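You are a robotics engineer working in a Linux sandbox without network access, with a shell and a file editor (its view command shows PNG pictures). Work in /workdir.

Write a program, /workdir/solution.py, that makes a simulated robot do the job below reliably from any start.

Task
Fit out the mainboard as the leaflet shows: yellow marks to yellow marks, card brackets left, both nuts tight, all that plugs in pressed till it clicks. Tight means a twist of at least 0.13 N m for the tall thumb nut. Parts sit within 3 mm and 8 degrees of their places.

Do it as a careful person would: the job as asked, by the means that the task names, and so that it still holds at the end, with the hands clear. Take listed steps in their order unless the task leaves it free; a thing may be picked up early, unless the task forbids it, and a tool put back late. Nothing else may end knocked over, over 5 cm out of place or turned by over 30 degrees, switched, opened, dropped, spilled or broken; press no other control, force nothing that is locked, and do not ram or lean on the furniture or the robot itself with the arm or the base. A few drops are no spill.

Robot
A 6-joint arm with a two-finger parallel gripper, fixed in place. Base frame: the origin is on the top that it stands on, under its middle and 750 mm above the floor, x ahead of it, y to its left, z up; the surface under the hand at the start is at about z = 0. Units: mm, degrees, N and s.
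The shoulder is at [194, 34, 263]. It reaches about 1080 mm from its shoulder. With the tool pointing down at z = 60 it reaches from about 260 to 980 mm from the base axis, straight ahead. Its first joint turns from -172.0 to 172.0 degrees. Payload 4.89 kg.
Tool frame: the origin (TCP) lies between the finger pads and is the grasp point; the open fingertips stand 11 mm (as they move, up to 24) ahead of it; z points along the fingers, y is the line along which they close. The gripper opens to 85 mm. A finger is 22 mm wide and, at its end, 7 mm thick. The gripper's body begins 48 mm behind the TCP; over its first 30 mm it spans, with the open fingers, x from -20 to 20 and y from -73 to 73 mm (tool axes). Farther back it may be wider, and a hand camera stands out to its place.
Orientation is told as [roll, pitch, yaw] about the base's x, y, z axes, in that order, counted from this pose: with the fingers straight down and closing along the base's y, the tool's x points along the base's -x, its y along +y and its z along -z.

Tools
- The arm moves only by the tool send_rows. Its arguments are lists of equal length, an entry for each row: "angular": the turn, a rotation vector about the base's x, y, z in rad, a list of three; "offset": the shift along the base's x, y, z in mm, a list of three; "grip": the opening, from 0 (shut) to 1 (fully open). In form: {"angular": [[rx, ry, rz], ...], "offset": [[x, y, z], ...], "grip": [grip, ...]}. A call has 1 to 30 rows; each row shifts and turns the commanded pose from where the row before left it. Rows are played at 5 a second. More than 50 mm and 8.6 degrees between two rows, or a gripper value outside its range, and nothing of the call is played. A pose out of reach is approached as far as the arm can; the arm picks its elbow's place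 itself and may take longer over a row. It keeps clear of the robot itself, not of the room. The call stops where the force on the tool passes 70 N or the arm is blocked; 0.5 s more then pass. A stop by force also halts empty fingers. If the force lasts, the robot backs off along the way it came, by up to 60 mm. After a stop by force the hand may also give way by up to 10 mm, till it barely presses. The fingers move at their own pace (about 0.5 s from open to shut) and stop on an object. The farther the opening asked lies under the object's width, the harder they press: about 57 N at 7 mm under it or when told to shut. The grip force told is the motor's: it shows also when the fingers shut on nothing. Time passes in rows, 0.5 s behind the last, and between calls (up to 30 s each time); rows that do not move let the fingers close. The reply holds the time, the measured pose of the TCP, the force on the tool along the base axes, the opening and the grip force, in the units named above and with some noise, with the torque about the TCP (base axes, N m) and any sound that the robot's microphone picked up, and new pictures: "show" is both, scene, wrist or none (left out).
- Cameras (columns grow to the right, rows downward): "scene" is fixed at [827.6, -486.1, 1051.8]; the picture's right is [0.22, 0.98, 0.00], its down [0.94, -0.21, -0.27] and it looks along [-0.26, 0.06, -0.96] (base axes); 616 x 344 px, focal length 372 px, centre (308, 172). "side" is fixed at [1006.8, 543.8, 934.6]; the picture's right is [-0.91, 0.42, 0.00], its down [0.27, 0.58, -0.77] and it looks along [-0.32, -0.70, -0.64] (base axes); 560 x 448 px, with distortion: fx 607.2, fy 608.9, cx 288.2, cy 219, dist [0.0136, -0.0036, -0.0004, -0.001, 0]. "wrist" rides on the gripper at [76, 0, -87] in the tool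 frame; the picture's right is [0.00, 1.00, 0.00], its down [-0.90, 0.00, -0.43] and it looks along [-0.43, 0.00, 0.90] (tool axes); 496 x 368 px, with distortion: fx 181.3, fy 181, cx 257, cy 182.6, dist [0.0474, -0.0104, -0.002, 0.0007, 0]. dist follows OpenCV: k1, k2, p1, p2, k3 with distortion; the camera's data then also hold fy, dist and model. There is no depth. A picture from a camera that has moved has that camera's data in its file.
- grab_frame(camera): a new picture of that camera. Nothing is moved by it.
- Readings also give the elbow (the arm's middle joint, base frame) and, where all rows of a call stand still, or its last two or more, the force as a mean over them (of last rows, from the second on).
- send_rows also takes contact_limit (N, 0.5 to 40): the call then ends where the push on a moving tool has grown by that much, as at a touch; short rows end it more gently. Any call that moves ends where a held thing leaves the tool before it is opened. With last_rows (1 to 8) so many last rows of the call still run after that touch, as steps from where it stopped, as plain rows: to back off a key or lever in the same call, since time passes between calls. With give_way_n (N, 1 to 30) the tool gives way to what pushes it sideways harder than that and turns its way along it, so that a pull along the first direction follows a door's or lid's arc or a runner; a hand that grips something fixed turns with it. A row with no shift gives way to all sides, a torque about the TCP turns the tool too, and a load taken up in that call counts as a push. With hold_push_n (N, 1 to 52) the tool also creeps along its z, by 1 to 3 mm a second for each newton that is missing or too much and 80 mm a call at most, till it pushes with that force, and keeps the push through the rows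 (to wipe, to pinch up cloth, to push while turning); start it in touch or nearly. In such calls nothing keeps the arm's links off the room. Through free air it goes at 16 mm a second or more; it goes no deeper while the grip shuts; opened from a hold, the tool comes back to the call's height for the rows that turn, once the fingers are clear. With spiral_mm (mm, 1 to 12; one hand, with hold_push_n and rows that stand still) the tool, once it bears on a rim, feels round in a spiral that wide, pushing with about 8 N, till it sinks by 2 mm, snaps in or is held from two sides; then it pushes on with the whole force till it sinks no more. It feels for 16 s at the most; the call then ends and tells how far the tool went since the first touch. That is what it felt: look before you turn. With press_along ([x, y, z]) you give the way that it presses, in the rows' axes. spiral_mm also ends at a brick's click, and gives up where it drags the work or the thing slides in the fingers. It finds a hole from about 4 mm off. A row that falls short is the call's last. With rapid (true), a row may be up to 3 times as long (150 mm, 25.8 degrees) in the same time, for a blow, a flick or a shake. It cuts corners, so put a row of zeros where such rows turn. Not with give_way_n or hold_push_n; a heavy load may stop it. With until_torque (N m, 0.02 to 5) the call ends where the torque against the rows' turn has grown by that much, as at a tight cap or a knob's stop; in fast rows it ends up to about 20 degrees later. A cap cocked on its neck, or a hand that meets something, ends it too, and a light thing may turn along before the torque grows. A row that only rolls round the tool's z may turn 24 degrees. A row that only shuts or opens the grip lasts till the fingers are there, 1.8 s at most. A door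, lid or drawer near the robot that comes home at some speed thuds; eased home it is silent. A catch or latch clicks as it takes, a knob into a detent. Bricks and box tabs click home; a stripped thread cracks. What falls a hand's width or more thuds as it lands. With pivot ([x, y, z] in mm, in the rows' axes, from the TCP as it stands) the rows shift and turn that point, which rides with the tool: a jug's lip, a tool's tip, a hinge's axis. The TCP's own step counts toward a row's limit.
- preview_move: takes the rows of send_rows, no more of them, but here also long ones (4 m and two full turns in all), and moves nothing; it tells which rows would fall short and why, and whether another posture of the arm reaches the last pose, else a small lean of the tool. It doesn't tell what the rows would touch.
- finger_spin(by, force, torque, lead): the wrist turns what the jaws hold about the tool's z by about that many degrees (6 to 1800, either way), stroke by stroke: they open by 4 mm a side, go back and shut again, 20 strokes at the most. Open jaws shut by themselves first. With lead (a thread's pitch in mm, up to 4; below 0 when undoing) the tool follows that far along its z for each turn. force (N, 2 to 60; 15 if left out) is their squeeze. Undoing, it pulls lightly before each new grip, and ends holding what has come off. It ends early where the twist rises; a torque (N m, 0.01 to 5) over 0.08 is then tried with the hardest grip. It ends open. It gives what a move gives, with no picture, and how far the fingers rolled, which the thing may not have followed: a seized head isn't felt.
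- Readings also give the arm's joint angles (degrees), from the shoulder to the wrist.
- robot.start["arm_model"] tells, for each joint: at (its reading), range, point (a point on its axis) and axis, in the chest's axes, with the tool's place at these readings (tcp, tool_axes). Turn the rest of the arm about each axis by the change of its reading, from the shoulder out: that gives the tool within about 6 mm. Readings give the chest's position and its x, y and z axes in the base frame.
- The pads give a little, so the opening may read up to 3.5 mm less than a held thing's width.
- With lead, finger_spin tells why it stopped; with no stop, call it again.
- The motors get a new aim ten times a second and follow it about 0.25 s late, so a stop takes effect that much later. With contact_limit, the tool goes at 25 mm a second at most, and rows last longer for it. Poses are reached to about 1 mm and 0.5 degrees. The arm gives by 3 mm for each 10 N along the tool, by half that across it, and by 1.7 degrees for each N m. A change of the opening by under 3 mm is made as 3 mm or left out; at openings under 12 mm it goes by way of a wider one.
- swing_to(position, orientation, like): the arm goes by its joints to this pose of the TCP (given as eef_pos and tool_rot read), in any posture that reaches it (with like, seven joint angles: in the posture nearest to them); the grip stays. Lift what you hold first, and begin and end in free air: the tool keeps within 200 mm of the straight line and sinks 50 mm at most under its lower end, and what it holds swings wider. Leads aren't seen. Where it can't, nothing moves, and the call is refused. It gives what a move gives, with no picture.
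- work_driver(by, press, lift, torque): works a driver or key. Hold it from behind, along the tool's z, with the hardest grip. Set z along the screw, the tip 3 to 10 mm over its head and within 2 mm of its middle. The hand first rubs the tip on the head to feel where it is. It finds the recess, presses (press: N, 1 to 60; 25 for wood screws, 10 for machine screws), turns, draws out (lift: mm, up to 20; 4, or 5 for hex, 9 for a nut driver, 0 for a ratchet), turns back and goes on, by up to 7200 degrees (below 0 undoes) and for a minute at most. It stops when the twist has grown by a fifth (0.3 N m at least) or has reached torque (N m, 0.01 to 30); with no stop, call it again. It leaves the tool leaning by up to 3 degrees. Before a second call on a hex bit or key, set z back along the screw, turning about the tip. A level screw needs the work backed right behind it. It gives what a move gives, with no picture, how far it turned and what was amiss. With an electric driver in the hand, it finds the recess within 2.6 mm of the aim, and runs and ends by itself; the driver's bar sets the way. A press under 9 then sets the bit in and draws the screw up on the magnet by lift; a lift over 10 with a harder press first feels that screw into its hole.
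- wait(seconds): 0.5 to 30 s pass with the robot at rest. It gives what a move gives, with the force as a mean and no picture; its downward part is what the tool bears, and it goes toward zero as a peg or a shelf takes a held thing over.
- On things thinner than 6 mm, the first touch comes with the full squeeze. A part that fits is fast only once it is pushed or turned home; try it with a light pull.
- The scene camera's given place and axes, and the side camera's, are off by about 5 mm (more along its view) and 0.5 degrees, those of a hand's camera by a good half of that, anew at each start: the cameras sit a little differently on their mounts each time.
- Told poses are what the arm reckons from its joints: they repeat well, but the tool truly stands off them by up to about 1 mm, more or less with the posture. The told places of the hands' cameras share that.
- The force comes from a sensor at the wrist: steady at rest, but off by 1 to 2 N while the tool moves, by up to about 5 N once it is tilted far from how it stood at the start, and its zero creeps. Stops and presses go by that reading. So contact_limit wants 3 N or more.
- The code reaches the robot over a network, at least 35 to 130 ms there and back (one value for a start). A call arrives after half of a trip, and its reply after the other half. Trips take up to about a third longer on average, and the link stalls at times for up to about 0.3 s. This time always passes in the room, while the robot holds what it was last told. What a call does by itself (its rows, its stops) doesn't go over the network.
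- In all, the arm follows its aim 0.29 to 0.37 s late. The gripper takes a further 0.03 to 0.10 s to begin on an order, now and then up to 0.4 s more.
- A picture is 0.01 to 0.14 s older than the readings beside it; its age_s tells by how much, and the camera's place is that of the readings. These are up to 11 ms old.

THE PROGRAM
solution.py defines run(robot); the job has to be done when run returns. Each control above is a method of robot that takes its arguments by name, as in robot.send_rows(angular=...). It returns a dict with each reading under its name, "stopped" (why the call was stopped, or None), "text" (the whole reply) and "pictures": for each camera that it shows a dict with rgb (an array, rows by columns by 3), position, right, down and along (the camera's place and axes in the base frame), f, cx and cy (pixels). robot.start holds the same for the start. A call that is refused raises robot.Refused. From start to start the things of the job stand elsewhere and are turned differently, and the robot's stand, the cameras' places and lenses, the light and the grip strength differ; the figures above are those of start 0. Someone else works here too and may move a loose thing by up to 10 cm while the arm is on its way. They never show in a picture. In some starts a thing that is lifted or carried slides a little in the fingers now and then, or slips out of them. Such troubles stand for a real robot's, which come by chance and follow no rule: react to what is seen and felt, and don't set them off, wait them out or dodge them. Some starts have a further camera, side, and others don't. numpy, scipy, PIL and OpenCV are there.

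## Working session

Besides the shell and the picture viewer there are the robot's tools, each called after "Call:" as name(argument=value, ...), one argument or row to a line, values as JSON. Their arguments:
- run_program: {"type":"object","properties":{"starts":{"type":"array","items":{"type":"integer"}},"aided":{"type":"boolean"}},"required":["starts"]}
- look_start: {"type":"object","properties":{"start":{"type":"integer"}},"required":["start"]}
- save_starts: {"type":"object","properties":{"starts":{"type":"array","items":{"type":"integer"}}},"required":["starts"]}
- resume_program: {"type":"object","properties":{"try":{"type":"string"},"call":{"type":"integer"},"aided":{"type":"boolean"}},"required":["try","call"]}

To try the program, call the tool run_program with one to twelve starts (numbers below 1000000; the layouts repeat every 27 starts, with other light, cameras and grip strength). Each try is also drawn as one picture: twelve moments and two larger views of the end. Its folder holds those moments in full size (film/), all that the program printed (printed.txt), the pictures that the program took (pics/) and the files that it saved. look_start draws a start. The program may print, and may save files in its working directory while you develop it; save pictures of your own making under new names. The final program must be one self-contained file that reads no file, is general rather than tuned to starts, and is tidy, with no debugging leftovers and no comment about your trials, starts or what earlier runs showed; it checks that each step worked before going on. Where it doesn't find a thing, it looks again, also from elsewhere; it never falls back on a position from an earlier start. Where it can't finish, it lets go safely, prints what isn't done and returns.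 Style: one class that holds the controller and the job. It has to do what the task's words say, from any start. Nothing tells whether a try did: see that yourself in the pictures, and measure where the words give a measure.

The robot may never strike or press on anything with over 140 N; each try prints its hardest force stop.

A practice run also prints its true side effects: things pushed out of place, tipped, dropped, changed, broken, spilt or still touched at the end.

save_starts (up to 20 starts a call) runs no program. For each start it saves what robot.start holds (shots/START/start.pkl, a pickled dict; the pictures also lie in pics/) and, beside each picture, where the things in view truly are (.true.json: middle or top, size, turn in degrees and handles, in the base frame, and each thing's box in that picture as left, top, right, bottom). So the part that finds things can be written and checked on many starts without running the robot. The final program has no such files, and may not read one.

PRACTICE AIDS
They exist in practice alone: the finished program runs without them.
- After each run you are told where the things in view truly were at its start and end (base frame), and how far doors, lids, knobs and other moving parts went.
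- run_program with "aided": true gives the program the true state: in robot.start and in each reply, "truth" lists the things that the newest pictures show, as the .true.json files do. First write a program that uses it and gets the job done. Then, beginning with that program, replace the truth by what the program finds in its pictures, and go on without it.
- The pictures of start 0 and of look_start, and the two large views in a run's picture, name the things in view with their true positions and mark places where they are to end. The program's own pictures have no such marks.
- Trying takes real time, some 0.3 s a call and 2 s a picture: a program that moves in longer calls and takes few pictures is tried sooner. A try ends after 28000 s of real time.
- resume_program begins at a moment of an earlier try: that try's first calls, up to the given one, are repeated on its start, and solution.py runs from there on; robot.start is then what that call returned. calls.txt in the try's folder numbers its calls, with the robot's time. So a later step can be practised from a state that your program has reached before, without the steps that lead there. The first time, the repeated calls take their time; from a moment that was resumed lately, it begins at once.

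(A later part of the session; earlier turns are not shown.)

```bash
cd /workdir; cat src/d_grips.py src/e_motion.py
```

```text
# ---------------------------------------------------------------- grips

FINGER_GAP = 4.0
LEAST_GAP = 2.0
HOVER = 35.0
STEEPEST = 56.0
TOPPLE = 15.0


def finger_corners(width):
    return np.array([(11 * side, 0, fingertip(width)) for side in PAIR])


def pad_contact(model, grip, width):
    """Where the less covered pad lies on the part, as points in the tool's axes, four to a mm2."""
    x, z = np.meshgrid(np.arange(-10.75, 11, 0.5), fingertip(width) - np.arange(0.25, 24, 0.5))
    pads = [np.stack([x, np.full(x.shape, side * (width / 2 - 0.6)), z], -1) for side in PAIR]
    return min((pad[distance(model.solids, carry(grip, pad)) < 0] for pad in pads), key=len)


def spins(kind):
    """The turns about its own axis in which a part fits."""
    return [turn("z", yaw) for yaw in np.arange(0, 360, 360 / (kind.ways or 12))]


def pinch_frames(kind, up):
    """Frames on a part whose y axis the fingers may close along, each with the width there."""
    for axis, width, *middle in kind.pinches:
        base = {"x": turn("z", 90), "y": np.eye(4), "z": turn("x", 90), None: turn("z", heading(up))}
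        for yaw in range(0, 360, 180 if axis else 15):
            frame = shift(*middle) @ base[axis] @ turn("z", yaw)
            if abs(frame[:3, 1] @ up) < (0.75 if axis else 0.3):
                yield frame, width


def tops(kind, frame, up, purpose):
    """The part's axes that may point up once it has been moved with a pinch.

    To mount or to stand it, that is its own z axis. To lay it, it is turned about the closing line
    onto a side; a thin part is then left leaning, to fall the right way up.
    """
    if purpose != "lay":
        return [UP]
    faces = [side * frame[:3, axis] for side in PAIR for axis in (0, 2)]
    leaning = np.tan(np.radians(TOPPLE)) * (kind.model.half[2] < 2.5)
    return [unit(face + leaning * UP) for face in faces if abs(face[2]) < 0.5 and face @ up < 0.8]


def pinches(kind, up, purpose):
    """Tool poses, in a part's axes, that suit both how it lies and how it is to be put down.

    Each comes with the part's axis that will then point up. The fingers lean about their closing
    line, and their corners keep off the ground at both ends of the move.
    """
    corners, mounting = kind.model.corners, purpose == "mount"
    most = 1 if mounting and kind is NUT else 28 if mounting and not kind.bladed else STEEPEST
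    for frame, width in pinch_frames(kind, up):
        aside = length(frame[:3, 3] - kind.model.middle)
        for top in tops(kind, frame, up, purpose):
            floor = (corners @ top).min() + (1 if purpose == "stand" and not kind.flips else -3)
            for tilt in range(-180, 180, 3):
                pose = frame @ aimed(0, tilt) @ shift(z=12 - fingertip(width))
                first, last = np.degrees(np.arccos(np.clip(-pose[:3, 2] @ np.c_[up, top], -1, 1)))
                if first > STEEPEST or last > most:
                    continue
                for axis, level in ((top, kind.reach if mounting else floor),
                                    (up, (corners @ up).min() + (-3 if kind.bladed else min(1, kind.reach)))):
                    low = (carry(pose, finger_corners(width)) @ axis).min()
                    pose = backed_off(pose, axis, max(level - low, 0))
                cost = (first / 40) ** 2 + (last / 40) ** 2 + last / 6 * mounting + aside / 20
                yield Record(pose=pose, width=width, top=top, merit=-cost, rough=False)


def backed_off(tool, axis, height):
    """A tool pose raised along an axis, with no shift along its closing line."""
    way = unit(axis - (axis @ tool[:3, 1]) * tool[:3, 1])
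    return shift(*way * height / (way @ axis)) @ tool


def closing_lines(kind, up):
    """Directions across a part, in its axes, that are level enough to close the fingers along."""
    step = 30 if kind.pinches[0][0] is None else 90
    axes = [UP] + [turn("z", yaw)[:3, 0] for yaw in range(0, 180, step)]
    lines = []
    for line in axes + [unit(axis - up * (axis @ up)) for axis in axes if abs(axis @ up) < 0.95]:
        if abs(line @ up) < 0.75 and all(abs(line @ other) < 0.995 for other in lines):
            lines.append(line)
    return lines


def clamps(kind, up):
    """Rough grips on a part that lies askew or hemmed in, across whatever comes between the pads.

    They serve only to take it to open ground, where it is put down on the face that is lowest.
    """
    faces = sorted([*np.eye(3), *-np.eye(3)], key=lambda face: -face @ up)[:2]
    for line, tilt in product(closing_lines(kind, up), range(-45, 46, 15)):
        down = unit(line * (line @ up) - up)
        frame = np.eye(4)
        frame[:3, :3] = np.c_[np.cross(line, down), line, down]
        frame = frame @ turn("y", tilt)
        top = next((face for face in faces if face @ frame[:3, 2] < -0.6), up)
        local = kind.dense @ frame[:3, :3]
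        for x in np.arange(local[:, 0].min() - 6, local[:, 0].max() + 7, 3 + kind.model.radius / 12):
            slab = local[np.abs(local[:, 0] - x) < 11]
            for tip in slab[:, 2].min() + np.r_[np.geomspace(2, 26, 9), np.clip(np.ptp(slab[:, 2]) - 0.6, 2, 30)]:
                pad = slab[slab[:, 2] < tip]
                low, high = pad[:, 1].min(), pad[:, 1].max()
                one, other = pad[pad[:, 1] < low + 0.5, ::2], pad[pad[:, 1] > high - 0.5, ::2]
                bite = tip - max(one[:, 1].min(), other[:, 1].min())
                skew = length(np.maximum(np.maximum(one.min(0) - other.max(0),
                                                    other.min(0) - one.max(0)), 0)) / (high - low + 1)
                if bite > 1.5 and skew < 0.45 and 1.3 < high - low < FULL_OPENING - 6:
                    pose = frame @ shift(x, (low + high) / 2, tip - fingertip(high - low))
                    aside = length(np.cross(pose[:3, 3] - kind.model.middle, up))
                    merit = (1.5 * np.log(min(bite, 10)) + 0.5 * np.log(min(np.ptp(pad[:, 0]), 15) + 1)
                             - 6 * skew - aside / 25 - 4 * (1 + frame[:3, 2] @ up))
                    for flip in (0, 180):
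                        yield Record(pose=pose @ turn("z", flip), width=high - low, top=top,
                                     merit=merit, rough=True)


def pushers(points, yaw):
    """Poses of the shut fingers just behind a cloud of points, to push it toward yaw."""
    local = carry(turn("z", -yaw), points)
    low, high = local.min(0), local.max(0)
    for share, height in product((0.5, 0.3, 0.7, 0.1, 0.9), np.linspace(low[2] + 1, high[2] - 2.5, 5)):
        aside = low[1] + share * (high[1] - low[1])
        met = local[(np.abs(local[:, 1] - aside) < 7) & (local[:, 2] > height + 1.5)]
        for tilt, swing in product((0, 20, -20, 40, -40), range(0, 360, 90)) if len(met) else ():
            tip = shift(met[:, 0].min() - 15, aside, height + 11 * abs(np.sin(np.radians(tilt))))
            yield turn("z", yaw) @ tip @ aimed(swing, tilt) @ shift(z=-fingertip(0))


# ---------------------------------------------------------------- the controller and the job

COMPLIANCE = 0.3
SQUEEZE = 9.0
THREAD_PITCH = 0.8
NUT_TORQUE = 0.2
LEVEL_WITHIN = 0.8
EASY_REACH = 720.0
ATTEMPTS = 20


class Setback(Exception):
    """A step did not go as planned."""


class MainboardJob:
    """Drives the arm, keeps track of what lies where, and works through the leaflet."""

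    def __init__(self, robot):
        self.robot = robot
        self.base = np.add(robot.start["chest position"], robot.start["arm_model"]["point"][0])
        self.opening = FULL_OPENING
        self.mount = np.eye(4)
        self.gain = np.ones(3)
        self.mat = shift(z=MAT_THICKNESS)
        self.board = Record(model=BOARD, pose=None)
        self.board_pictures = []
        self.fixtures = []
        self.parts = []
        self.held = None
        self.clicked = False
        self.halfway = {}
        self.note(robot.start)
        self.aim, self.tare = self.tool, self.force

    # ------------------------------------------------------------ moving

    def note(self, reading):
        self.tool = shift(*reading["eef_pos"]) @ turn("xyz", reading["tool_rot"]) @ aimed(0)
        self.width = reading["grip_width"]
        self.force = np.array(reading["wrist_force"])
        self.clicked |= any(sound in str(reading.get("heard")) for sound in ("snap", "click"))
        return reading

    def follow(self, poses, rest=0, show="none", **options):
        """Sends the tool through the poses, a row for each, and ends at the first stop.

        The arm misses each aim by a little. Its aim is reckoned from the rows sent and drawn only
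        slowly toward the readings, so that one miss is not added to the next.
        """
        poses = [self.aim] + list(poses)
        steps = [difference(a, b) for a, b in zip(poses, poses[1:])] + [np.zeros(6)] * rest
        for first in range(0, len(steps), 30):
            rows = np.array(steps[first:first + 30])
            reading = self.note(self.robot.send_rows(
                angular=np.radians(rows[:, 3:]).tolist(), offset=rows[:, :3].tolist(),
                grip=[self.opening / FULL_OPENING] * len(rows),
                show=show if first + 30 >= len(steps) else "none", **options))
            if reading["stopped"]:
                break
        miss = difference(poses[-1], self.tool)
        astray = reading["stopped"] or length(miss[:3]) > 1.3 or length(miss[3:]) > 1
        self.aim = self.tool if astray else nudged(poses[-1], 0.3 * miss)
        return reading

    def line(self, start, end, pace=45.0, behind=0.0):
        """Poses on the way from start to end, turning the way round that the last joint allows.

        What goes in a straight line is the point that far behind the TCP.
        """
        first, last = posture(self.base, start), posture(self.base, end)
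        spin = np.r_[np.zeros(5), (last.swing - last.roll) - (first.swing - first.roll)]
        start, end = start @ shift(z=-behind), end @ shift(z=-behind)
        rest = difference(start, nudged(end, -spin))
        for count in counting(int(max(length(rest[:3]) / pace, abs(spin[5]) / 8.2)) + 1):
            poses = [nudged(nudged(start, rest * k / count), spin * k / count) @ shift(z=behind)
                     for k in range(count + 1)]
            rows = np.array([difference(a, b) for a, b in zip(poses, poses[1:])])
            if length(rows[:, :3]).max() <= pace and length(rows[:, 3:]).max() <= 8.2:
                return poses[1:]

    def glide(self, goal, pace=45.0, **options):
        return self.follow(self.line(self.aim, goal, pace), **options)

    def move(self, poses, **options):
        """Follows poses on which nothing should stop the arm."""
        reading = self.follow(poses, **options)
        if reading["stopped"]:
            raise Setback(reading["stopped"])
        return reading

    def set_opening(self, opening):
        self.opening = float(np.clip(opening, 0, FULL_OPENING))
        self.follow([], rest=2)

    def lower(self, way, force):
        """Goes straight down by feel, and tells whether something was met on the way."""
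        return bool(self.glide(shift(z=-way) @ self.aim, 2.0, contact_limit=force)["stopped"])

    def push(self, force, rows=5, **options):
        """Presses straight down with a force, and then eases off."""
        self.follow([], rest=rows, hold_push_n=float(np.clip(force + self.tare[2], 1, 52)),
                    press_along=[0, 0, -1], **options)
        if (load := self.force[2] - self.tare[2]) > 3:
            self.aim = shift(z=-COMPLIANCE * load) @ self.tool
            self.glide(self.tool)

    def gaps(self, points, skip=None, reach=30.0):
        """The distance from each point to the table or to the nearest thing on it."""
        least = points[:, 2] - (self.mat[2, 3] - MAT_THICKNESS)
        for thing in self.fixtures + self.parts:
            if thing is not skip and thing is not self.held and thing.pose is not None:
                local = carry(inverse(thing.pose), points)
                model = thing.model
                near = (np.abs(local - model.middle) < model.half + reach).all(1)
                if near.any():
                    least[near] = np.minimum(least[near], distance(model.solids, local[near]))
        return least

    def room_for(self, tool, opening, skip=None, spare=13, reach=18.0):
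        """The clearance of hand and arm with the tool at a pose, if the arm can get there."""
        arm = posture(self.base, tool)
        if arm.spare < spare:
            return -np.inf
        return min(self.gaps(carry(tool, hand(round(opening)).skin), skip, reach).min(),
                   self.gaps(arm.spine, reach=50 + reach).min() - 50)

    def is_open(self, path):
        """Whether the hand, with what it holds, passes along the poses well clear of everything."""
        for tool in path:
            if self.room_for(tool, self.opening, spare=4) < 12:
                return False
            if self.held:
                load = carry(tool @ self.held.in_hand, self.held.model.skin)
                if self.gaps(load, reach=13).min() < 12:
                    return False
        return True

    def travel(self, goal, show="none"):
        """Goes up, over and down to a pose in free air, no higher than it has to."""
        start, pace = self.aim, 30 if self.held else 45
        if self.is_open(self.line(start, goal, 15, HAND_LENGTH)):
            return self.move(self.line(start, goal, pace, HAND_LENGTH), rest=1, show=show)
        for height in max(start[2, 3], goal[2, 3]) + np.r_[0, 15, 30, 50, 80, 120, 170, 230, 300]:
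            first, last = self.lifted(start, height), self.lifted(goal, height)
            if self.is_open([first] + self.line(first, last, 15, HAND_LENGTH)):
                return self.move(self.line(start, first, pace) + [first]
                                 + self.line(first, last, pace, HAND_LENGTH) + [last]
                                 + self.line(last, goal, pace), rest=1, show=show)
        raise Setback("no free way there")

    def lifted(self, tool, height):
        """The pose raised to a height, and drawn in as far as the arm needs for that."""
        raised = shift(z=height - tool[2, 3]) @ tool
        inward = unit((self.base - tool[:3, 3]) * (1, 1, 0))
        for way in range(0, 200, 10):
            if posture(self.base, shift(*inward * way) @ raised).spare > 8:
                return shift(*inward * way) @ raised
        return raised

    def way_out(self, tool, opening):
        """How the open fingers get clear from a pose: upward, or else back along the tool."""
        ways = []
        for axis in (UP, -tool[:3, 2]):
            path = [backed_off(tool, axis, share * HOVER) for share in (0.1, 0.25, 0.5, 0.75, 1)]
            ways.append(Record(end=path[-1], room=min(
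                self.room_for(pose, opening, spare=4, reach=6) for pose in path)))
            if ways[0].room > 1.9:
                break
        return max(ways, key=lambda way: way.room)
```

```bash
cd /workdir; cat src/f_seeing.py
```

```text
    # ------------------------------------------------------------ looking

    def look_from(self, tool):
        """A picture from the hand camera, with the tool at rest at a pose."""
        view = make_view(self.travel(tool, show="wrist")["pictures"]["wrist"], self.gain)
        view.told, view.tool = view.pose, self.tool
        view.pose = view.told @ self.mount
        view.blockers = [Record(model=hand(round(self.width)), pose=self.tool)]
        return view

    def look_at(self, point, height, slant=0.0, yaw=None, sideways=0.0):
        """Looks at a point from a height above it, slanting that far off the vertical."""
        yaw = heading(-self.tool[:3, 0]) if yaw is None else yaw
        slants = {tilt: np.clip(slant, tilt - 8, tilt + 34) for tilt in (0, 12, -12, 24, -24, 36)}
        choices = [(abs(swing) / 60 + abs(tilt) / 10 + rise / 25 + abs(slants[tilt] - slant) / 4,
                    swing, tilt, rise)
                   for swing in range(-180, 180, 30) for tilt in slants for rise in (0, 25, 50, 100)]
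        for _, swing, tilt, rise in sorted(choices):
            tool, aside = aimed(yaw + swing, tilt), np.tan(np.radians(slants[tilt]))
            eye = point + (height + rise) * carry(turn("z", yaw + swing), (-aside, sideways, 1))
            tool[:3, 3] = eye - carry(tool, CAMERA_SPOT)
            if self.room_for(tool, self.opening) > 14:
                return self.look_from(tool)
        raise Setback("no place to look from")

    def others(self, part=None):
        """Everything but the part that may stand in the way of a look."""
        return [thing for thing in self.fixtures + self.parts
                if thing is not part and thing.pose is not None and thing.model is not LEAFLET_SPACE]

    def furnish(self, mat):
        self.mat = mat
        self.fixtures = ([Record(model=LEAFLET_SPACE, pose=mat @ LEAFLET_FOOT), self.board]
                         + [Record(model=model, pose=mat) for model in [MAT] + HOLDERS])

    def set_board(self, pose):
        self.board.pose = pose
        for part in self.parts:
            if part.seat is not None:
                part.pose = pose @ part.seat

    def find_mat(self):
        """Finds the mat roughly with the fixed camera, or else by looking all round."""
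        self.glide(self.lifted(self.tool, 380))
        view = make_view(self.robot.start["pictures"]["scene"])
        for bearing in (0, -45, 45, 90, None):
            found = match(view, BENCH, UP * MAT_THICKNESS, 950, 12)
            if found.score > 0.55:
                return self.furnish(found.pose)
            if bearing is not None:
                view = self.look_from(turn("z", bearing) @ shift(560, 0, 480) @ aimed(180, -25))
        raise Setback("the mat was not found")

    def find_board(self):
        """Finds the holders and the board from high up, and takes the mat's blue as a colour gauge."""
        for x, y in ((0, -40), (150, -120), (-150, 0)):
            view = self.look_at(carry(self.mat, (x, y, 0)), 450, 10, heading(-self.mat[:3, 1]))
            gain = COLOURS["mat"] / np.median(sample(view.image, project(view, carry(
                self.mat, [(x, y, 0) for x in (-430, -180, 180, 420) for y in range(-200, 140, 20)]))), 0)
            self.gain, view.image = self.gain * gain, np.float32(view.image * gain)
            turns = [turn("z", yaw) for yaw in (0, -1.5, 1.5)]
            doubt = [4, 4, 0.01, 0.01, 0.01, 1]
            slabs = search([view], SLABS, [self.mat @ t for t in turns], lattice(40, 3), doubt)
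            rough = match(view, BOARD, carry(slabs.pose, UP * CARD_LEVEL), 160, 4).pose
            turns += [turn("z", yaw) @ t for yaw in (90, 180, 270) for t in turns]
            board = search([view], BOARD, [rough @ t for t in turns], lattice(14, 2), doubt)
            if min(slabs.merit, board.merit) > 0.3:
                self.set_board(board.pose)
                return self.furnish(slabs.pose)
        raise Setback("the board was not found")

    def feel_level(self):
        """Touches a bare spot of the board to learn how high everything lies."""
        spot = carry(self.board.pose, (0, -80, fingertip(0)))
        self.opening = 0.0
        self.travel(shift(*spot + 14 * UP) @ aimed(heading(-self.tool[:3, 0])))
        if not self.lower(22, 4):
            raise Setback("the board was not felt")
        error = shift(z=self.tool[2, 3] - spot[2])
        self.glide(shift(z=40) @ self.aim)
        self.board.pose = error @ self.board.pose
        self.furnish(error @ self.mat)

    def survey(self):
        """Pictures of the whole mat, from a height that clears all that may be on it."""
        self.opening = FULL_OPENING
        return [self.look_at(carry(self.mat, (x, y, 0)), 250, 0, heading(-self.mat[:3, 1]))
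                for number, x in enumerate((470, 290, 110, -120, -330))
                for y in (125, -65, -255)[::1 if number % 2 else -1]]

    def picture_board(self):
        """Keeps two pictures of the board as it is, to tell later what has fallen on it."""
        self.opening, middle = FULL_OPENING, self.board.pose[:3, 3]
        self.board_pictures = [
            self.look_at(middle + x * self.mat[:3, 0], 240, 14, heading(-self.mat[:3, 1])) for x in (55, -55)]

    def board_changes(self):
        return [mark_changes(self.look_from(before.tool), before, self.board.pose[2, 3])
                for before in self.board_pictures]

    def get_bearings(self):
        self.find_mat()
        self.find_board()
        self.feel_level()
        self.opening = FULL_OPENING
        middle = self.board.pose[:3, 3]
        around = [self.look_at(middle, 165, 12, heading(self.mat[:3, 0]) - yaw)
                  for yaw in (0, 90, 180, 270)]
        views = self.survey()
        found = calibrate(around + nearest(views, middle, 4), self.board.pose)
        if found.score < 0.4:
            raise Setback("the hand camera could not be calibrated")
        self.mount, self.board.pose = found.mount, found.pose
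        for view in around + views:
            view.pose = view.told @ self.mount
        self.furnish(fit_edges(views, SLABS, self.mat, [4, 4, 0.01, 0.01, 0.01, 1], (5, 3, 2)).pose)
        self.parts = [Record(kind=kind, model=kind.model, pose=self.mat @ home if kind.homes else None,
                             seat=None, last_seen=None, confirmed=False, pressed=False, shoves=0, duds=[],
                             fumbles=[])
                      for kind in LEAFLET_ORDER for home in kind.homes or kind.seats]
        self.take_stock(views)

    def take_stock(self, views):
        """Checks that the loose parts lie where expected, and looks for those that don't."""
        loose = [part for part in self.parts if part.seat is None]
        for part in loose:
            if part.pose is not None and (near := nearest(views, centre(part), 3)):
                fit = search(near, part.model, [part.pose], lattice(6, 1.5), [2, 2, 0.5, 0.5, 0.5, 3],
                             self.others(part))
                part.pose = keep_roll(part, fit.pose) if fit.merit > SURE else None
        for kind in sorted(LEAFLET_ORDER, key=lambda kind: -kind.model.radius):
            if lost := [part for part in loose if part.kind is kind and part.pose is None]:
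                self.look_for(lost, views)

    def find_again(self, part):
        """Looks for a part that has gone astray: on the board, where it was last seen, and all over."""
        self.opening = FULL_OPENING
        self.look_for([part], self.board_changes())
        if part.pose is None and part.last_seen is not None:
            ground = carry(part.last_seen, part.model.middle) * (1, 1, 0) + UP * self.mat[2, 3]
            views = [self.look_at(ground, 215, slant, sideways=sideways)
                     for slant, sideways in ((-8, 0.3), (22, 0.3), (22, -0.3), (-8, -0.3))]
            self.look_for([part], views)
        if part.pose is None:
            self.take_stock(self.survey())
        if part.pose is None:
            raise Setback("it was not found")

    def look_for(self, lost, views):
        """Searches the views for parts of one kind, and looks closely at what seems to be one.

        First come the kind's own places, then the spots that show something unknown. Parts that
        lean askew are looked for last. A doubtful find is taken only if there is no better one.
        """
        kind, others = lost[0].kind, self.others()
        model, reach = kind.model, min(4 + 0.4 * kind.model.radius, 24)
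        if "new" not in views[0].cache:
            spots = odd_spots(views, self.mat, others, model.radius)
        elif not (spots := new_spots(views, self.board.pose, model.radius)):
            return
        spots = sorted((spot for spot in spots if nearest(views, spot[1], 1)),
                       key=lambda spot: 3 * self.doubt(lost[0], spot[1]) - spot[0])

        def trials(askew):
            for spot in [] if askew else self.vacant(self.places(kind)):
                yield spot[:3, 3], [spot @ spin for spin in spins(kind)[:kind.ways or 1]], lattice(5, 1)
            for _, spot in spots[:3 if askew else 14]:
                shifts = lattice(reach, 2 + askew * model.radius / 30,
                                 self.levels(spot, reach + model.radius / 2))
                yield spot, [resting_on(model, pose, spot) for pose in lying_poses(kind, askew)], shifts

        doubtful = []
        for askew in (False, True):
            fits = []
            for spot, poses, shifts in trials(askew):
                near = nearest(views, spot + UP * model.half[2], 3)
                if near and sum(fit.merit > SURE + 0.15 for fit in fits) < len(lost):
                    fit = search(near, model, poses, shifts, LOOSE, others, 6, askew)
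                    fit.merit -= self.doubt(lost[0], spot) + 0.1 * (not self.rests(kind, fit.pose))
                    fits.append(fit)
            for fit in sorted(fits, key=lambda fit: -fit.merit)[:len(lost) + 1]:
                if lost and fit.merit > SURE - 0.2 and (merit := self.inspect(lost[-1], fit.pose)):
                    merit -= self.doubt(lost[-1], centre(lost[-1]))
                    if merit > SURE + 0.03:
                        lost.pop()
                    else:
                        doubtful.append(Record(merit=merit, pose=lost[-1].pose))
                        lost[-1].pose = None
        for fit in sorted(doubtful, key=lambda fit: -fit.merit):
            if lost and fit.merit > SURE - 0.08 and self.rests(kind, fit.pose):
                lost.pop().pose = fit.pose

    def doubt(self, part, point):
        """What speaks against a lost part being at a point: the way there, and vain tries."""
        way = 0 if part.last_seen is None else length((point - part.last_seen[:3, 3])[:2])
        vain = sum(length((point - dud)[:2]) < 12 for dud in part.duds)
        return min(max(way - 60, 0) / 1000, 0.08) + 0.06 * vain

    def places(self, kind):
        """Where parts of a kind are kept or belong."""
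        return [self.mat @ home for home in kind.homes] + [self.board.pose @ seat for seat in kind.seats]

    def vacant(self, places):
        """Those of the places where no part is."""
        taken = [part.pose[:3, 3] for part in self.parts if part.pose is not None]
        return [spot for spot in places if all(length(spot[:3, 3] - other) > 2.5 for other in taken)]

    def levels(self, spot, reach):
        """The heights over a spot at which there is something for a part to lie on."""
        heights = np.arange(-8, 80, 1.0)
        columns = spot + lattice(reach, reach / 8)[:, None] + heights[:, None] * UP
        solid = self.gaps(columns.reshape(-1, 3), reach=1).reshape(-1, len(heights)) < 0.5
        tops = np.where(solid, heights, heights[0]).max(1)
        found = []
        while len(tops) and len(found) < 4:
            values, counts = np.unique(tops, return_counts=True)
            found.append(values[counts.argmax()])
            tops = tops[np.abs(tops - found[-1]) > 3.5]
        return found

    def rests(self, kind, pose, skip=None):
        """Whether a part would neither hover nor stick in anything."""
        if any(self.overlaps(kind.model, pose, part) for part in self.parts if part is not skip):
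            return False
        if lean(pose) < 12 and any(length(pose[:2, 3] - spot[:2, 3]) < 4 for spot in self.places(kind)):
            return True
        points = carry(pose, kind.model.skin)
        return self.gaps(points + 3.5 * UP, skip).min() > -1.8 and self.gaps(points, skip).min() < 3.5

    def overlaps(self, model, pose, part):
        return (part.pose is not None and part is not self.held
                and length(centre(part) - carry(pose, model.middle)) < model.radius + part.model.radius
                and parting(model, part.model, inverse(pose) @ part.pose) < -3.6)

    def inspect(self, part, pose, known=False):
        """Looks closely at where a part seems to lie, and tells how sure it is there (0: it isn't).

        known: it was put there, so that its turn about its own axis is no question.
        """
        part.pose, kind, model = pose, part.kind, part.model
        middle = centre(part)
        self.opening = FULL_OPENING
        views = [self.look_at(middle, 135 + model.radius / 2, slant, sideways=sideways)
                 for slant, sideways in ((0, 0.45), (28, 0), (0, -0.45))]
        if np.abs(carry(inverse(self.board.pose), middle)[:2]).max() < BOARD.half[0]:
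            views += self.board_changes()
        others = self.others(part)
        rolls = np.arange(0, 360 / max(kind.ways, 1), 15 if kind.play else 90)
        poses = [pose @ turn("z", roll) for roll in (rolls if kind.ways and not known else [0])]
        fit = search(views, model, poses, lattice(4, 1, (-2, 0, 2)), LOOSE, others, len(poses))
        if known and kind.play:
            fit.pose = keep_roll(part, fit.pose, True)
        foot, step = middle * (1, 1, 0) + UP * carry(pose, model.corners)[:, 2].min(), 2 + model.radius / 40
        for askew in (False, True):
            if fit.merit < SURE + 0.12 or not known and not askew and lean(fit.pose) > 135:
                poses = [shift(*middle) @ lying if askew else resting_on(model, lying, foot)
                         for lying in lying_poses(kind, askew)]
                shifts = lattice(3 * step, step, step * np.arange(-2, 3)) if askew else lattice(
                    10, 1.5, (-3, 0, 3))
                other = search(views, model, poses, shifts, LOOSE, others, 6, askew)
                if other.rank > fit.rank + 0.03:
                    fit, known = other, False
        if fit.merit < SURE - 0.03 or not self.rests(kind, fit.pose, part):
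            part.pose = None
            return 0.0
        part.pose = plus_side_up(views, fit.pose) if kind is CELL else upright(kind, fit.pose)
        if kind.play and not known and lean(part.pose) < 15:
            self.look_under(part, views)
        return fit.merit

    def look_under(self, part, views):
        """Finds from low down how the plug under a standing round part is turned."""
        first = heading(-self.tool[:3, 0])
        low = [self.look_at(part.pose[:3, 3], 58, 66, first + yaw) for yaw in (-60, 0, 60)]
        poses = [part.pose @ turn("z", roll) for roll in range(0, 180, 12)]
        part.pose = search(views + low, part.model, poses, lattice(0, 1), [1, 1, 1, 2, 2, 8],
                           self.others(part), len(poses)).pose

    def board_in(self, view):
        """Where the board lies as one picture shows it, which cancels that picture's own error."""
        parts = [part for part in self.parts if part.pose is not None]
        fit = fit_edges([view], BOARD, self.board.pose, [1.5, 1.5, 0.3, 0.1, 0.1, 0.4], (4, 2, 1.5), parts)
        if fit.score < 0.4:
            self.find_board()
            raise Setback("the board has been moved")
        self.set_board(place(*fit.pose[:2, 3], self.board.pose[2, 3], heading(fit.pose[:3, 0])))
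        return fit.pose

    def look_in_hand(self, tool, slack):
        """Measures, from a pose, how the held part sits in the fingers, and returns the view."""
        part, view = self.held, self.look_from(tool)
        part.pose = self.tool @ part.in_hand
        fit = fit_in_hand(view, part.model, part.pose, carry(self.tool, part.pivot), slack,
                          self.others(part))
        part.pose = keep_roll(part, fit.pose, bool(part.kind.play))
        part.in_hand = inverse(self.tool) @ part.pose
        return view

    def sits(self, part, seat):
        """Looks whether a part is in the seat that it was put in."""
        self.opening = FULL_OPENING
        view = self.look_at(centre(part), 130 + part.model.radius / 2, 15)
        goal = self.board_in(view) @ seat
        fit = search([view], part.model, [goal], lattice(3, 0.75), [1.5, 1.5, 0.5, 2, 2, 3],
                     self.others(part))
        if fit.score > 0.45 and is_at(part.kind, fit.pose, goal, 1.2, 3):
            return True
        return self.inspect(part, goal, known=True) > 0 and is_at(part.kind, part.pose, goal, 2, 5)
```

```bash
cd /workdir; cat src/g_handling.py
```

```text
    # ------------------------------------------------------------ planning

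    def room_around(self, tool, grip, part):
        """The clearance of the fingers beside a part, both open and shut."""
        return min(self.room_for(tool, opening, part, reach=6) for opening in (grip.width, grip.opening))

    def grips(self, part, pose, purpose, finger_gap=FINGER_GAP):
        """Ways to take a part that lies at a pose, to mount, stand or lay it."""
        kind, up = part.kind, pose[2, :3]
        gap, least_area = kind.gap, 25 if purpose == "mount" and not kind.proud else 3.5
        for grip in pinches(kind, up, purpose):
            if purpose == "lay" and kind.bladed and not self.is_halfway(part, grip.top):
                continue
            grip.opening = min(grip.width + 2 * finger_gap, FULL_OPENING)
            for rise in (0.1, 0.4, 1, 2, 3, None):
                tool = pose @ grip.pose
                grip.room = self.room_around(tool, grip, part)
                if rise is None or not -12 < grip.room < gap:
                    break
                grip.pose = backed_off(grip.pose, up, gap - grip.room + rise)
            area = len(pad_contact(part.model, grip.pose, grip.width)) / 4 if grip.room >= gap else 0
            if (area > least_area and posture(self.base, shift(z=HOVER) @ tool).spare > 8
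                    and parting(part.model, hand(round(grip.opening)), grip.pose) > 1.5):
                swing = abs(posture(self.base, tool).roll - posture(self.base, self.tool).roll)
                grip.merit += min(grip.room, 4) + 1.5 * np.log(min(area, 100)) - swing / 400
                yield grip

    def fumbled(self, part, grip):
        """How often a grip like this one has failed on the part since it was last moved."""
        return sum(abs(grip.width - other.width) < 2 and abs(grip.pose[:3, 1] @ other.pose[:3, 1]) > 0.97
                   for other in part.fumbles)

    def is_halfway(self, part, top):
        """Whether a part that stands with one of its axes upward can go from there into a seat."""
        key = tuple(np.round(top))
        if key not in self.halfway:
            self.halfway[key] = bool(self.plan_mounting(part, [
                Record(**vars(grip), opening=grip.width + 2 * FINGER_GAP)
                for grip in pinches(part.kind, top, "mount")]))
        return self.halfway[key]

    def tips_room(self, part, pose, grips, finger_gap):
        """The clearance of the fingertips alone, for many grips at once."""
        tips = [carry(grip.pose, [(x, side * (grip.width / 2 + y), fingertip(grip.width)) for side in PAIR
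                                  for x in (-11, 0, 11) for y in (0, finger_gap + 7)]) for grip in grips]
        return self.gaps(carry(pose, np.reshape(tips, (-1, 3))), part, 4).reshape(-1, 12).min(1)

    def rough_grips(self, part, finger_gap):
        """Ways to lift a part out of where it lies, the best first."""
        found = list(clamps(part.kind, part.pose[2, :3]))
        for grip in found:
            grip.merit -= 1.8 * self.fumbled(part, grip)
        found.sort(key=lambda grip: -grip.merit)
        for grip in compress(found, self.tips_room(part, part.pose, found, finger_gap) > 0.4):
            grip.opening = min(grip.width + 2 * finger_gap, FULL_OPENING)
            tool = part.pose @ grip.pose
            grip.room = self.room_around(tool, grip, part)
            if grip.room > 0.4 and self.way_out(tool, grip.opening).room > 0.4:
                grip.merit += min(grip.room, 3) / 2
                yield grip

    def best_plan(self, part, grips, goals, then=()):
        """The best pair of a grip and one of the goals, as poses of the part, that go with it.

        then: purposes for one of which the part can be taken again from there.
        """
        best, outlooks = None, {}

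        def leads_on(pose):
            key = tuple(np.round(np.r_[carry(pose, part.model.middle) / 5, 4 * pose[:3, 2],
                                       4 * pose[:3, 0] * bool(part.kind.ways)]))
            if key not in outlooks and len(outlooks) < 24:
                outlooks[key] = any(self.can_take(part, pose, purpose) for purpose in then)
            return outlooks.get(key)

        for grip in sorted(grips, key=lambda grip: -grip.merit):
            for goal in goals(grip):
                if best and best.merit >= grip.merit + goal.merit - 0.05:
                    break
                tool = goal.pose @ grip.pose
                arm = posture(self.base, shift(z=HOVER) @ tool)
                if arm.spare < 8 or abs(arm.roll) > goal.roll:
                    continue
                room = self.room_around(tool, grip, part)
                merit = grip.merit + goal.merit + min(room - goal.room, 0)
                if room > 0.4 and (best is None or merit > best.merit) and (not then or leads_on(goal.pose)):
                    best = Record(grip=grip, goal=goal, merit=merit)
        return best

    def can_take(self, part, pose, purpose):
        grips = self.grips(part, pose, purpose)
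        return any(self.plan_mounting(part, [grip]) if purpose == "mount" else True for grip in grips)

    def free_seats(self, kind):
        taken = [part.seat for part in self.parts if part.kind is kind and part.seat is not None]
        return [seat for seat in kind.seats if all(length((seat - other)[:3, 3]) > 5 for other in taken)]

    def plan_mounting(self, part, grips):
        """A plan to put the part into a free seat, the first one if that can be."""
        kind = part.kind
        goals = [Record(pose=shift(z=kind.proud) @ self.board.pose @ seat @ spin, seat=seat @ spin,
                        merit=-4 * number, room=4, roll=100 if kind is NUT else 160)
                 for number, seat in enumerate(self.free_seats(kind)) for spin in spins(kind)]
        return self.best_plan(part, grips, lambda grip: goals)

    def free_spots(self, part):
        """The best few places on the mat to put a part down, each with its merit."""
        grid = np.stack(np.meshgrid(np.arange(-450, 451, 5), np.arange(-230, 151, 5), [0]), -1)[:, :, 0]
        grid = carry(self.mat, grid)
        low, high = (5 * ndimage.distance_transform_edt(np.pad(self.gaps(
            grid.reshape(-1, 3) + z * UP, part, 12).reshape(grid.shape[:2]) > 8.5, 1))[1:-1, 1:-1]
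                     for z in (9, 32))
        merits = (np.minimum(high, 110) / 35 + np.minimum(low, 60) / 40 - length(grid - centre(part)) / 250
                  - np.maximum(length((grid - self.base)[..., :2]) - EASY_REACH, 0) / 50)
        merits[low < min(part.model.half.min() + 12, 30)] = -np.inf
        spots = []
        while len(spots) < 8 and np.isfinite(merits.max()):
            index = np.unravel_index(merits.argmax(), merits.shape)
            spots.append((merits[index], grid[index]))
            merits[length(grid - grid[index]) < 35] = -np.inf
        return spots

    def room_to_fall(self, part, pose):
        """The share of the ground that is free mat, where a thin part may topple to."""
        if not part.kind.bladed:
            return 1.0
        way = unit(pose[:3, np.argmin(part.model.half)] * (1, 1, 0))
        foot = carry(pose, part.model.middle) * (1, 1, 0) + UP * (self.mat[2, 3] + 10)
        points = foot + np.outer(np.linspace(-2, 2, 13) * part.model.radius, way)
        on_mat = distance(MAT.solids, carry(inverse(self.mat), points)) < 10.1
        return float(np.mean(on_mat & (self.gaps(points, part, 12) > 9)))

    def plan_setting_down(self, part, grips, then=()):
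        """A plan to leave the part on a free spot of the mat."""
        model, spots = part.model, self.free_spots(part)

        def goals(grip):
            level = np.eye(4)
            level[:3, :3] = Rotation.align_vectors([UP], [grip.top])[0].as_matrix()
            level = level @ shift(*-model.middle)
            lowest = min(carry(level, model.corners)[:, 2].min(),
                         carry(level @ grip.pose, finger_corners(grip.width))[:, 2].min() - 1)
            poses = [(merit, place(*spot - lowest * UP, yaw) @ level)
                     for merit, spot in spots for yaw in range(0, 360, 30)]
            ranked = sorted(((merit + 4 * self.room_to_fall(part, pose), pose) for merit, pose in poses),
                            key=lambda entry: -entry[0])
            return (Record(pose=pose, seat=None, merit=merit, room=1, roll=160) for merit, pose in ranked
                    if self.gaps(carry(pose, model.skin) + 6 * UP, part, 8).min() > 5.5)

        return self.best_plan(part, sorted(grips, key=lambda grip: -grip.merit)[:12], goals, then)

    def plan_for(self, part):
        """The next move for a part: into its seat if it can be, else a step toward that, if any."""
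        steps = [("lay", "mount")] if part.kind.bladed else [("stand", "mount"), ("lay", "stand")]
        self.halfway = {}
        for purpose, *then in [("mount",)] + steps:
            for finger_gap in (FINGER_GAP, LEAST_GAP):
                grips = [grip for grip in self.grips(part, part.pose, purpose, finger_gap)
                         if self.fumbled(part, grip) < 3
                         and self.way_out(part.pose @ grip.pose, grip.opening).room > 0.3]
                if plan := (self.plan_mounting(part, grips) if purpose == "mount"
                            else self.plan_setting_down(part, grips, then)):
                    return plan
        for finger_gap in (FINGER_GAP, LEAST_GAP):
            grips = [grip for grip in islice(self.rough_grips(part, finger_gap), 12) if grip.merit > 0]
            for then in (["mount"] + [step[0] for step in steps], ()):
                if plan := self.plan_setting_down(part, grips, then):
                    return plan
        return None

    def plan_shove(self, part):
        """Where the shut fingers start and how far they go, to push a hemmed-in part into the open."""
        points = carry(part.pose, part.kind.dense)
        grips = sorted(clamps(part.kind, part.pose[2, :3]), key=lambda grip: -grip.merit)[::8]
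        merits, pushes = np.array([grip.merit for grip in grips]), []
        for yaw in heading(part.pose[:3, np.argmax(part.model.half)]) + np.arange(0, 360, 30):
            way, best = turn("z", yaw)[:3, 0], Record(merit=-9.0, yaw=yaw, far=10)
            for far in range(10, 51, 10):
                moved = shift(*way * far) @ part.pose
                if self.gaps(carry(moved, part.model.skin) + 2.5 * UP, part, 2).min() < -1:
                    break
                free = self.tips_room(part, moved, grips, FINGER_GAP) > 0.8
                merit = np.log(np.exp(merits[free]).sum() + 0.01) - far / 100
                inland = -distance(MAT.solids, carry(inverse(self.mat) @ moved, part.model.middle) * (1, 1, 0))
                if merit > best.merit and inland > -30:
                    best = Record(merit=merit, yaw=yaw, far=far)
            pushes.append(best)
        plans = []
        for push in sorted(pushes, key=lambda push: -push.merit):
            step = turn("z", push.yaw)[:3, 0] * (push.far + 6)
            for tool in pushers(points, push.yaw):
                if (self.room_for(tool, 0, reach=3) > 0.8 and self.way_out(tool, 0).room > 0.8
                        and all(self.room_for(shift(*step * share) @ tool, 0, part, reach=3) > 0.4
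                                for share in (0.25, 0.5, 0.75))):
                    plans.append(Record(tool=tool, step=step))
                    break
            if len(plans) > part.shoves // 2:
                break
        if not plans:
            raise Setback("there is no way to get at it")
        return plans[part.shoves // 2 % len(plans)]

    # ------------------------------------------------------------ handling

    def pick(self, part, grip):
        """Takes a part, after a last look at it from between the fingers."""
        self.opening = min(grip.opening + 22, FULL_OPENING)
        approach = inverse(part.pose) @ self.way_out(part.pose @ grip.pose, grip.opening).end
        fit = search([self.look_from(part.pose @ approach)], part.model, [part.pose], lattice(2, 0.5),
                     [1, 1, 0.3, 0.5, 0.5, 1.5], self.others(part))
        part.last_seen = part.pose
        if fit.merit > SURE - 0.05:
            part.pose = keep_roll(part, fit.pose, bool(part.kind.play))
        elif not part.confirmed:
            part.confirmed = self.inspect(part, part.pose) > 0
            raise Setback("it is not where it was")
        part.confirmed = part.pressed = False
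        above, tool = part.pose @ approach, part.pose @ grip.pose
        feeling = 1.5 if part.kind.gap < 0 and grip.room < 0.7 and not grip.rough else 0.0
        self.opening = grip.opening
        part.fumbles.append(Record(**vars(grip)))
        self.follow([above] * 3 + self.line(above, shift(z=-feeling) @ tool, 4.5), contact_limit=6)
        if length(self.tool[:3, 3] - tool[:3, 3]) > 2.2 + feeling:
            self.glide(above)
            self.inspect(part, part.pose)
            raise Setback("the fingers met something")
        self.set_opening((min(grip.width, 2 * part.model.half.min()) if grip.rough else grip.width) - SQUEEZE)
        if grip.rough and self.width > self.opening + 2:
            grip.width = self.width
        self.held, part.grip = part, grip
        miss, closing = difference(grip.pose, inverse(part.pose) @ self.tool), grip.pose[:3, 1]
        miss = np.r_[miss[:3] - closing * (miss[:3] @ closing), closing * (miss[3:] @ closing)]
        part.in_hand = inverse(nudged(grip.pose, miss))
        part.pivot = UP * (fingertip(grip.width) - 3) if grip.rough else pad_contact(
            part.model, grip.pose, grip.width).mean(0) * (1, 0, 1)
        if not self.holds(part):
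            part.duds.append(centre(part))
            raise Setback("the grip has the wrong width")
        self.move(self.line(self.aim, shift(z=HOVER) @ self.aim, 12))
        part.fumbles = []

    def holds(self, part):
        return self.width > 0.8 and -3.5 < self.width - part.grip.width < 2.5

    def release(self):
        """Opens the fingers and draws them clear."""
        part = self.held
        part.pose = part.last_seen = self.tool @ part.in_hand
        self.set_opening(part.grip.opening + max(self.width - part.grip.width, 0))
        self.held = None
        self.move(self.line(self.aim, self.way_out(self.aim, self.opening).end, 10))

    def set_down(self, part, pose):
        rough = part.grip.rough
        self.look_in_hand(shift(z=20 + 10 * rough) @ pose @ inverse(part.in_hand), 1.0 + rough)
        self.move(self.line(self.aim, shift(z=8 + 10 * rough) @ pose @ inverse(part.in_hand), 10))
        for _ in range(2):
            self.lower(45, 3.5)
            if self.miss(part, pose)[2] < 3:
                break
        self.release()
        ground = centre(part) * (1, 1, 0) + UP * self.mat[2, 3]
        if not self.inspect(part, resting_on(part.model, part.pose, ground), known=not rough):
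            raise Setback("it did not stay where it was put")

    def shove(self, part):
        plan, before = self.plan_shove(part), centre(part)
        part.shoves, part.pressed, part.fumbles = part.shoves + 1, False, []
        self.opening = 0.0
        self.travel(self.way_out(plan.tool, 0).end)
        if not self.glide(plan.tool, 4.5, contact_limit=5)["stopped"]:
            start = self.tool
            self.glide(shift(*plan.step) @ self.aim, 4.5, contact_limit=12)
            part.pose = shift(*(self.tool - start)[:3, 3] - 5 * unit(plan.step)) @ part.pose
            self.glide(shift(*-3 * unit(plan.step)) @ self.aim)
        self.glide(self.way_out(self.aim, 0).end, 10)
        part.last_seen = part.pose
        if self.inspect(part, part.pose) and length(centre(part) - before) < 3:
            part.duds.append(before)
            part.pose = None

    def miss(self, part, goal):
        """How far the held part stands off a pose."""
        return (self.tool @ part.in_hand - goal)[:3, 3]

    def line_up(self, part, goal):
        """Brings the held part to a pose, anew while it stands off it to the side."""
        tool = goal @ inverse(part.in_hand)
        self.move(self.line(self.aim, tool, 10))
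        for _ in range(3):
            if length(self.miss(part, goal)[:2]) > 0.35:
                self.move([shift(2, 2, 1) @ tool, tool])

    def insert(self, part, seat):
        """Lowers the held part into a seat by sight and feel, till it is safe to let go of it."""
        kind = part.kind
        for attempt, veer in enumerate((0, 0, 2, -2, 0)):
            above = shift(z=kind.mouth + 13) @ self.board.pose @ seat @ inverse(part.in_hand)
            slack = 1.0 if lean(above) < 150 else 0.6 if attempt else 0.3
            goal = self.board_in(self.look_in_hand(above, slack)) @ seat
            self.tare = self.force
            self.line_up(part, shift(z=kind.mouth + 3) @ goal @ turn("z", veer * kind.play))
            inside = self.feel_in(part, goal, 3 + min(attempt, 2))
            if kind.clicks and not kind.proud and -4 < self.miss(part, goal)[2] < kind.mouth + 5:
                inside = self.press_in(part, goal, inside, kind.stiff or attempt == 4)
            if self.clicked:
                return
            if not self.holds(part):
                raise Setback("it left the fingers")
            if inside:
                return
            rise = kind.mouth + 13 - self.miss(part, goal)[2]
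            self.move(self.line(self.aim, shift(z=max(rise, 5)) @ self.aim, 10))
        raise Setback("it would not go in")

    def feel_in(self, part, goal, spiral):
        """Goes down till the part bears, feels round where it bears on a rim, and tells if it is in."""
        kind = part.kind
        for _ in range(3):
            self.lower(self.miss(part, goal)[2] + 6, 4)
            height = self.miss(part, goal)[2]
            if (kind.inside - 3 * kind.clicks < height < kind.mouth + 5
                    and not kind.proud and not self.clicked):
                self.push(9, spiral_mm=spiral)
            if not kind.inside < self.miss(part, goal)[2] < height - 1 or kind.clicks:
                break
        return -4 < self.miss(part, goal)[2] < kind.inside

    def press_in(self, part, goal, inside, hard):
        """Pushes the held part home, and tells whether it may be let go though it has not clicked.

        The fan can run along the heat sink, and clicks only near the middle. A plug whose turn is in
        doubt is tried at several.
        """
        start, along = self.tool, goal[:3, 1]
        tries = [start]
        if part.kind is FAN and inside:
            tries = [shift(*along * (run - self.miss(part, goal) @ along)) @ start for run in (0, 1.5, -1.5)]
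        elif part.kind.play:
            tries += [nudged(start, np.r_[np.zeros(5), share * part.kind.play], (start @ part.in_hand)[:3, 3])
                      for share in (0.5, -0.5, 1, -1)]
        for tool in tries:
            if not self.clicked and tool is not start:
                self.glide(tool)
            if not self.clicked:
                self.push(28, 6)
        inside = hard and not self.clicked and (inside or self.is_caught())
        if inside and part.kind.stiff:
            self.push(42, 6)
        return inside

    def is_caught(self):
        """Whether the held part is stopped both ways along the closing line, as it is in a slot."""
        start, stops = self.aim, []
        for side in PAIR:
            aside = start @ shift(y=3 * side)
            stops.append(self.glide(aside, 1.0, contact_limit=3.5)["stopped"])
            self.glide(start)
        return all(stops)

    def tighten(self, part, goal):
        """Runs a nut down till the torque rises, and tells how far it was turned."""
        turned = 0.0
        for _ in range(7):
            reading = self.note(self.robot.finger_spin(by=1800, force=15, torque=NUT_TORQUE,
                                                       lead=THREAD_PITCH))
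            self.aim, self.opening = self.tool, self.width
            turned += abs(reading.get("fingers rolled", 0))
            if "torque" in str(reading["stopped"]):
                return turned
            if self.width < part.grip.width - 4:
                break
            spin = turn("z", heading((inverse(goal) @ self.tool @ part.in_hand)[:3, 0]))
            self.glide(shift(z=2) @ goal @ spin @ inverse(part.in_hand))
        raise Setback("it did not get tight")

    def press_home(self, part):
        """Presses on the middle of a part with the fingers shut, and tells how high it still stands.

        A flat part that lies on the rim of its seat is slid round under them till it drops in.
        """
        kind = part.kind
        top = max(solid.middle[2] + solid.half[2] for solid in part.model.solids
                  if (np.abs(solid.middle) < solid.half)[:2].all())
        along = np.argmax(part.model.half[:2])

        def merit(tool):
            swing = abs(posture(self.base, tool).roll - posture(self.base, self.tool).roll)
            crosswise = kind.bladed * abs(tool[:3, 1] @ part.pose[:3, along])
            return min(self.room_for(tool, 0, part), 2) + crosswise - swing / 400

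        def height():
            return self.tool[2, 3] - tool[2, 3]

        tool = max((part.pose @ shift(z=top + fingertip(0)) @ aimed(yaw) for yaw in range(0, 360, 90)),
                   key=merit)
        self.opening = 0.0
        self.travel(shift(z=kind.mouth + 13) @ tool)
        self.tare = self.force
        for attempt, force in enumerate((30, 50, 50) if kind.stiff else (30, 30, 42)):
            if not self.lower(height() + 4, 4) or (not kind.clicks and height() < LEVEL_WITHIN):
                break
            if kind.proud and height() > LEVEL_WITHIN and (attempt or not kind.clicks):
                self.push(9, spiral_mm=2 + attempt)
            if kind.clicks and not self.clicked:
                self.push(force, 7)
            if self.clicked:
                break
        left = height()
        self.move(self.line(self.aim, shift(z=HOVER) @ self.aim))
        return left

    def mount_part(self, part, seat):
        self.insert(part, seat)
        turned = self.tighten(part, self.board.pose @ seat) if part.kind is NUT else 0
        self.release()
        self.make_sure(part, seat, turned)

    def make_sure(self, part, seat, turned=0.0):
        """Presses a part that has been let go of into its seat if need be, and checks that it is home."""
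        kind = part.kind
        part.pose, height = self.board.pose @ seat, 0.0
        if not self.clicked and (kind.clicks or kind.proud):
            height = self.press_home(part)
        if kind.clicks:
            home = self.clicked
        else:
            home = turned > 1000 or abs(height) < 1.5 * LEVEL_WITHIN and self.sits(part, seat)
        if not home:
            self.inspect(part, self.board.pose @ seat, known=True)
            raise Setback("it is not home")
        part.seat, part.pose = seat, self.board.pose @ seat

    def let_go(self):
        """After a setback: puts down whatever is still in the fingers, and gets the hand clear."""
        part = self.held
        if part and self.holds(part):
            self.glide(self.lifted(self.aim, self.aim[2, 3] + 20), 10)
            part.pose = self.tool @ part.in_hand
            top = UP if lean(part.pose) < 30 else part.pose[2, :3]
            grip = Record(**vars(part.grip) | dict(pose=inverse(part.in_hand), top=top))
            with suppress(Setback, self.robot.Refused):
                if plan := self.plan_setting_down(part, [grip]):
                    self.set_down(part, plan.goal.pose)
        if self.held:
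            if self.holds(part):
                self.lower(200, 4)
            self.set_opening(max(part.grip.opening, self.width + 2 * LEAST_GAP))
            self.held, part.pose, part.last_seen = None, None, self.tool @ part.in_hand
        self.glide(self.lifted(self.aim, max(self.aim[2, 3], self.mat[2, 3] + 130)), 20)

    # ------------------------------------------------------------ the job

    def advance(self, part):
        """Takes a part one move nearer to its seat."""
        if part.pose is None:
            self.find_again(part)
        kind, self.clicked = part.kind, False
        if kind.proud and not part.pressed and is_at(kind, part.pose, self.board.pose @ kind.seats[0], 5, 15):
            part.pressed = True
            return self.make_sure(part, kind.seats[0])
        if not (plan := self.plan_for(part)):
            return self.shove(part)
        self.pick(part, plan.grip)
        if plan.goal.seat is None:
            return self.set_down(part, plan.goal.pose)
        return self.mount_part(part, plan.goal.seat)

    def install(self, part):
        """Mounts a part, starting over from where it lies after each setback."""
        trouble = "it never came to lie right"
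        self.picture_board()
        for _ in range(ATTEMPTS):
            try:
                self.advance(part)
            except (Setback, self.robot.Refused) as setback:
                trouble = setback
                self.let_go()
            if part.seat is not None:
                return
        raise Setback(f"the {part.kind.name} could not be fitted: {trouble}")

    def work(self):
        try:
            self.get_bearings()
            for part in self.parts:
                self.install(part)
        except (Setback, self.robot.Refused) as setback:
            left = [part.kind.name for part in self.parts if part.seat is None]
            print(f"Stopped, as {setback}. Not fitted: {', '.join(left) or 'any of the parts'}.")
        self.glide(self.lifted(self.aim, max(self.aim[2, 3], 260)))


def run(robot):
    MainboardJob(robot).work()
```

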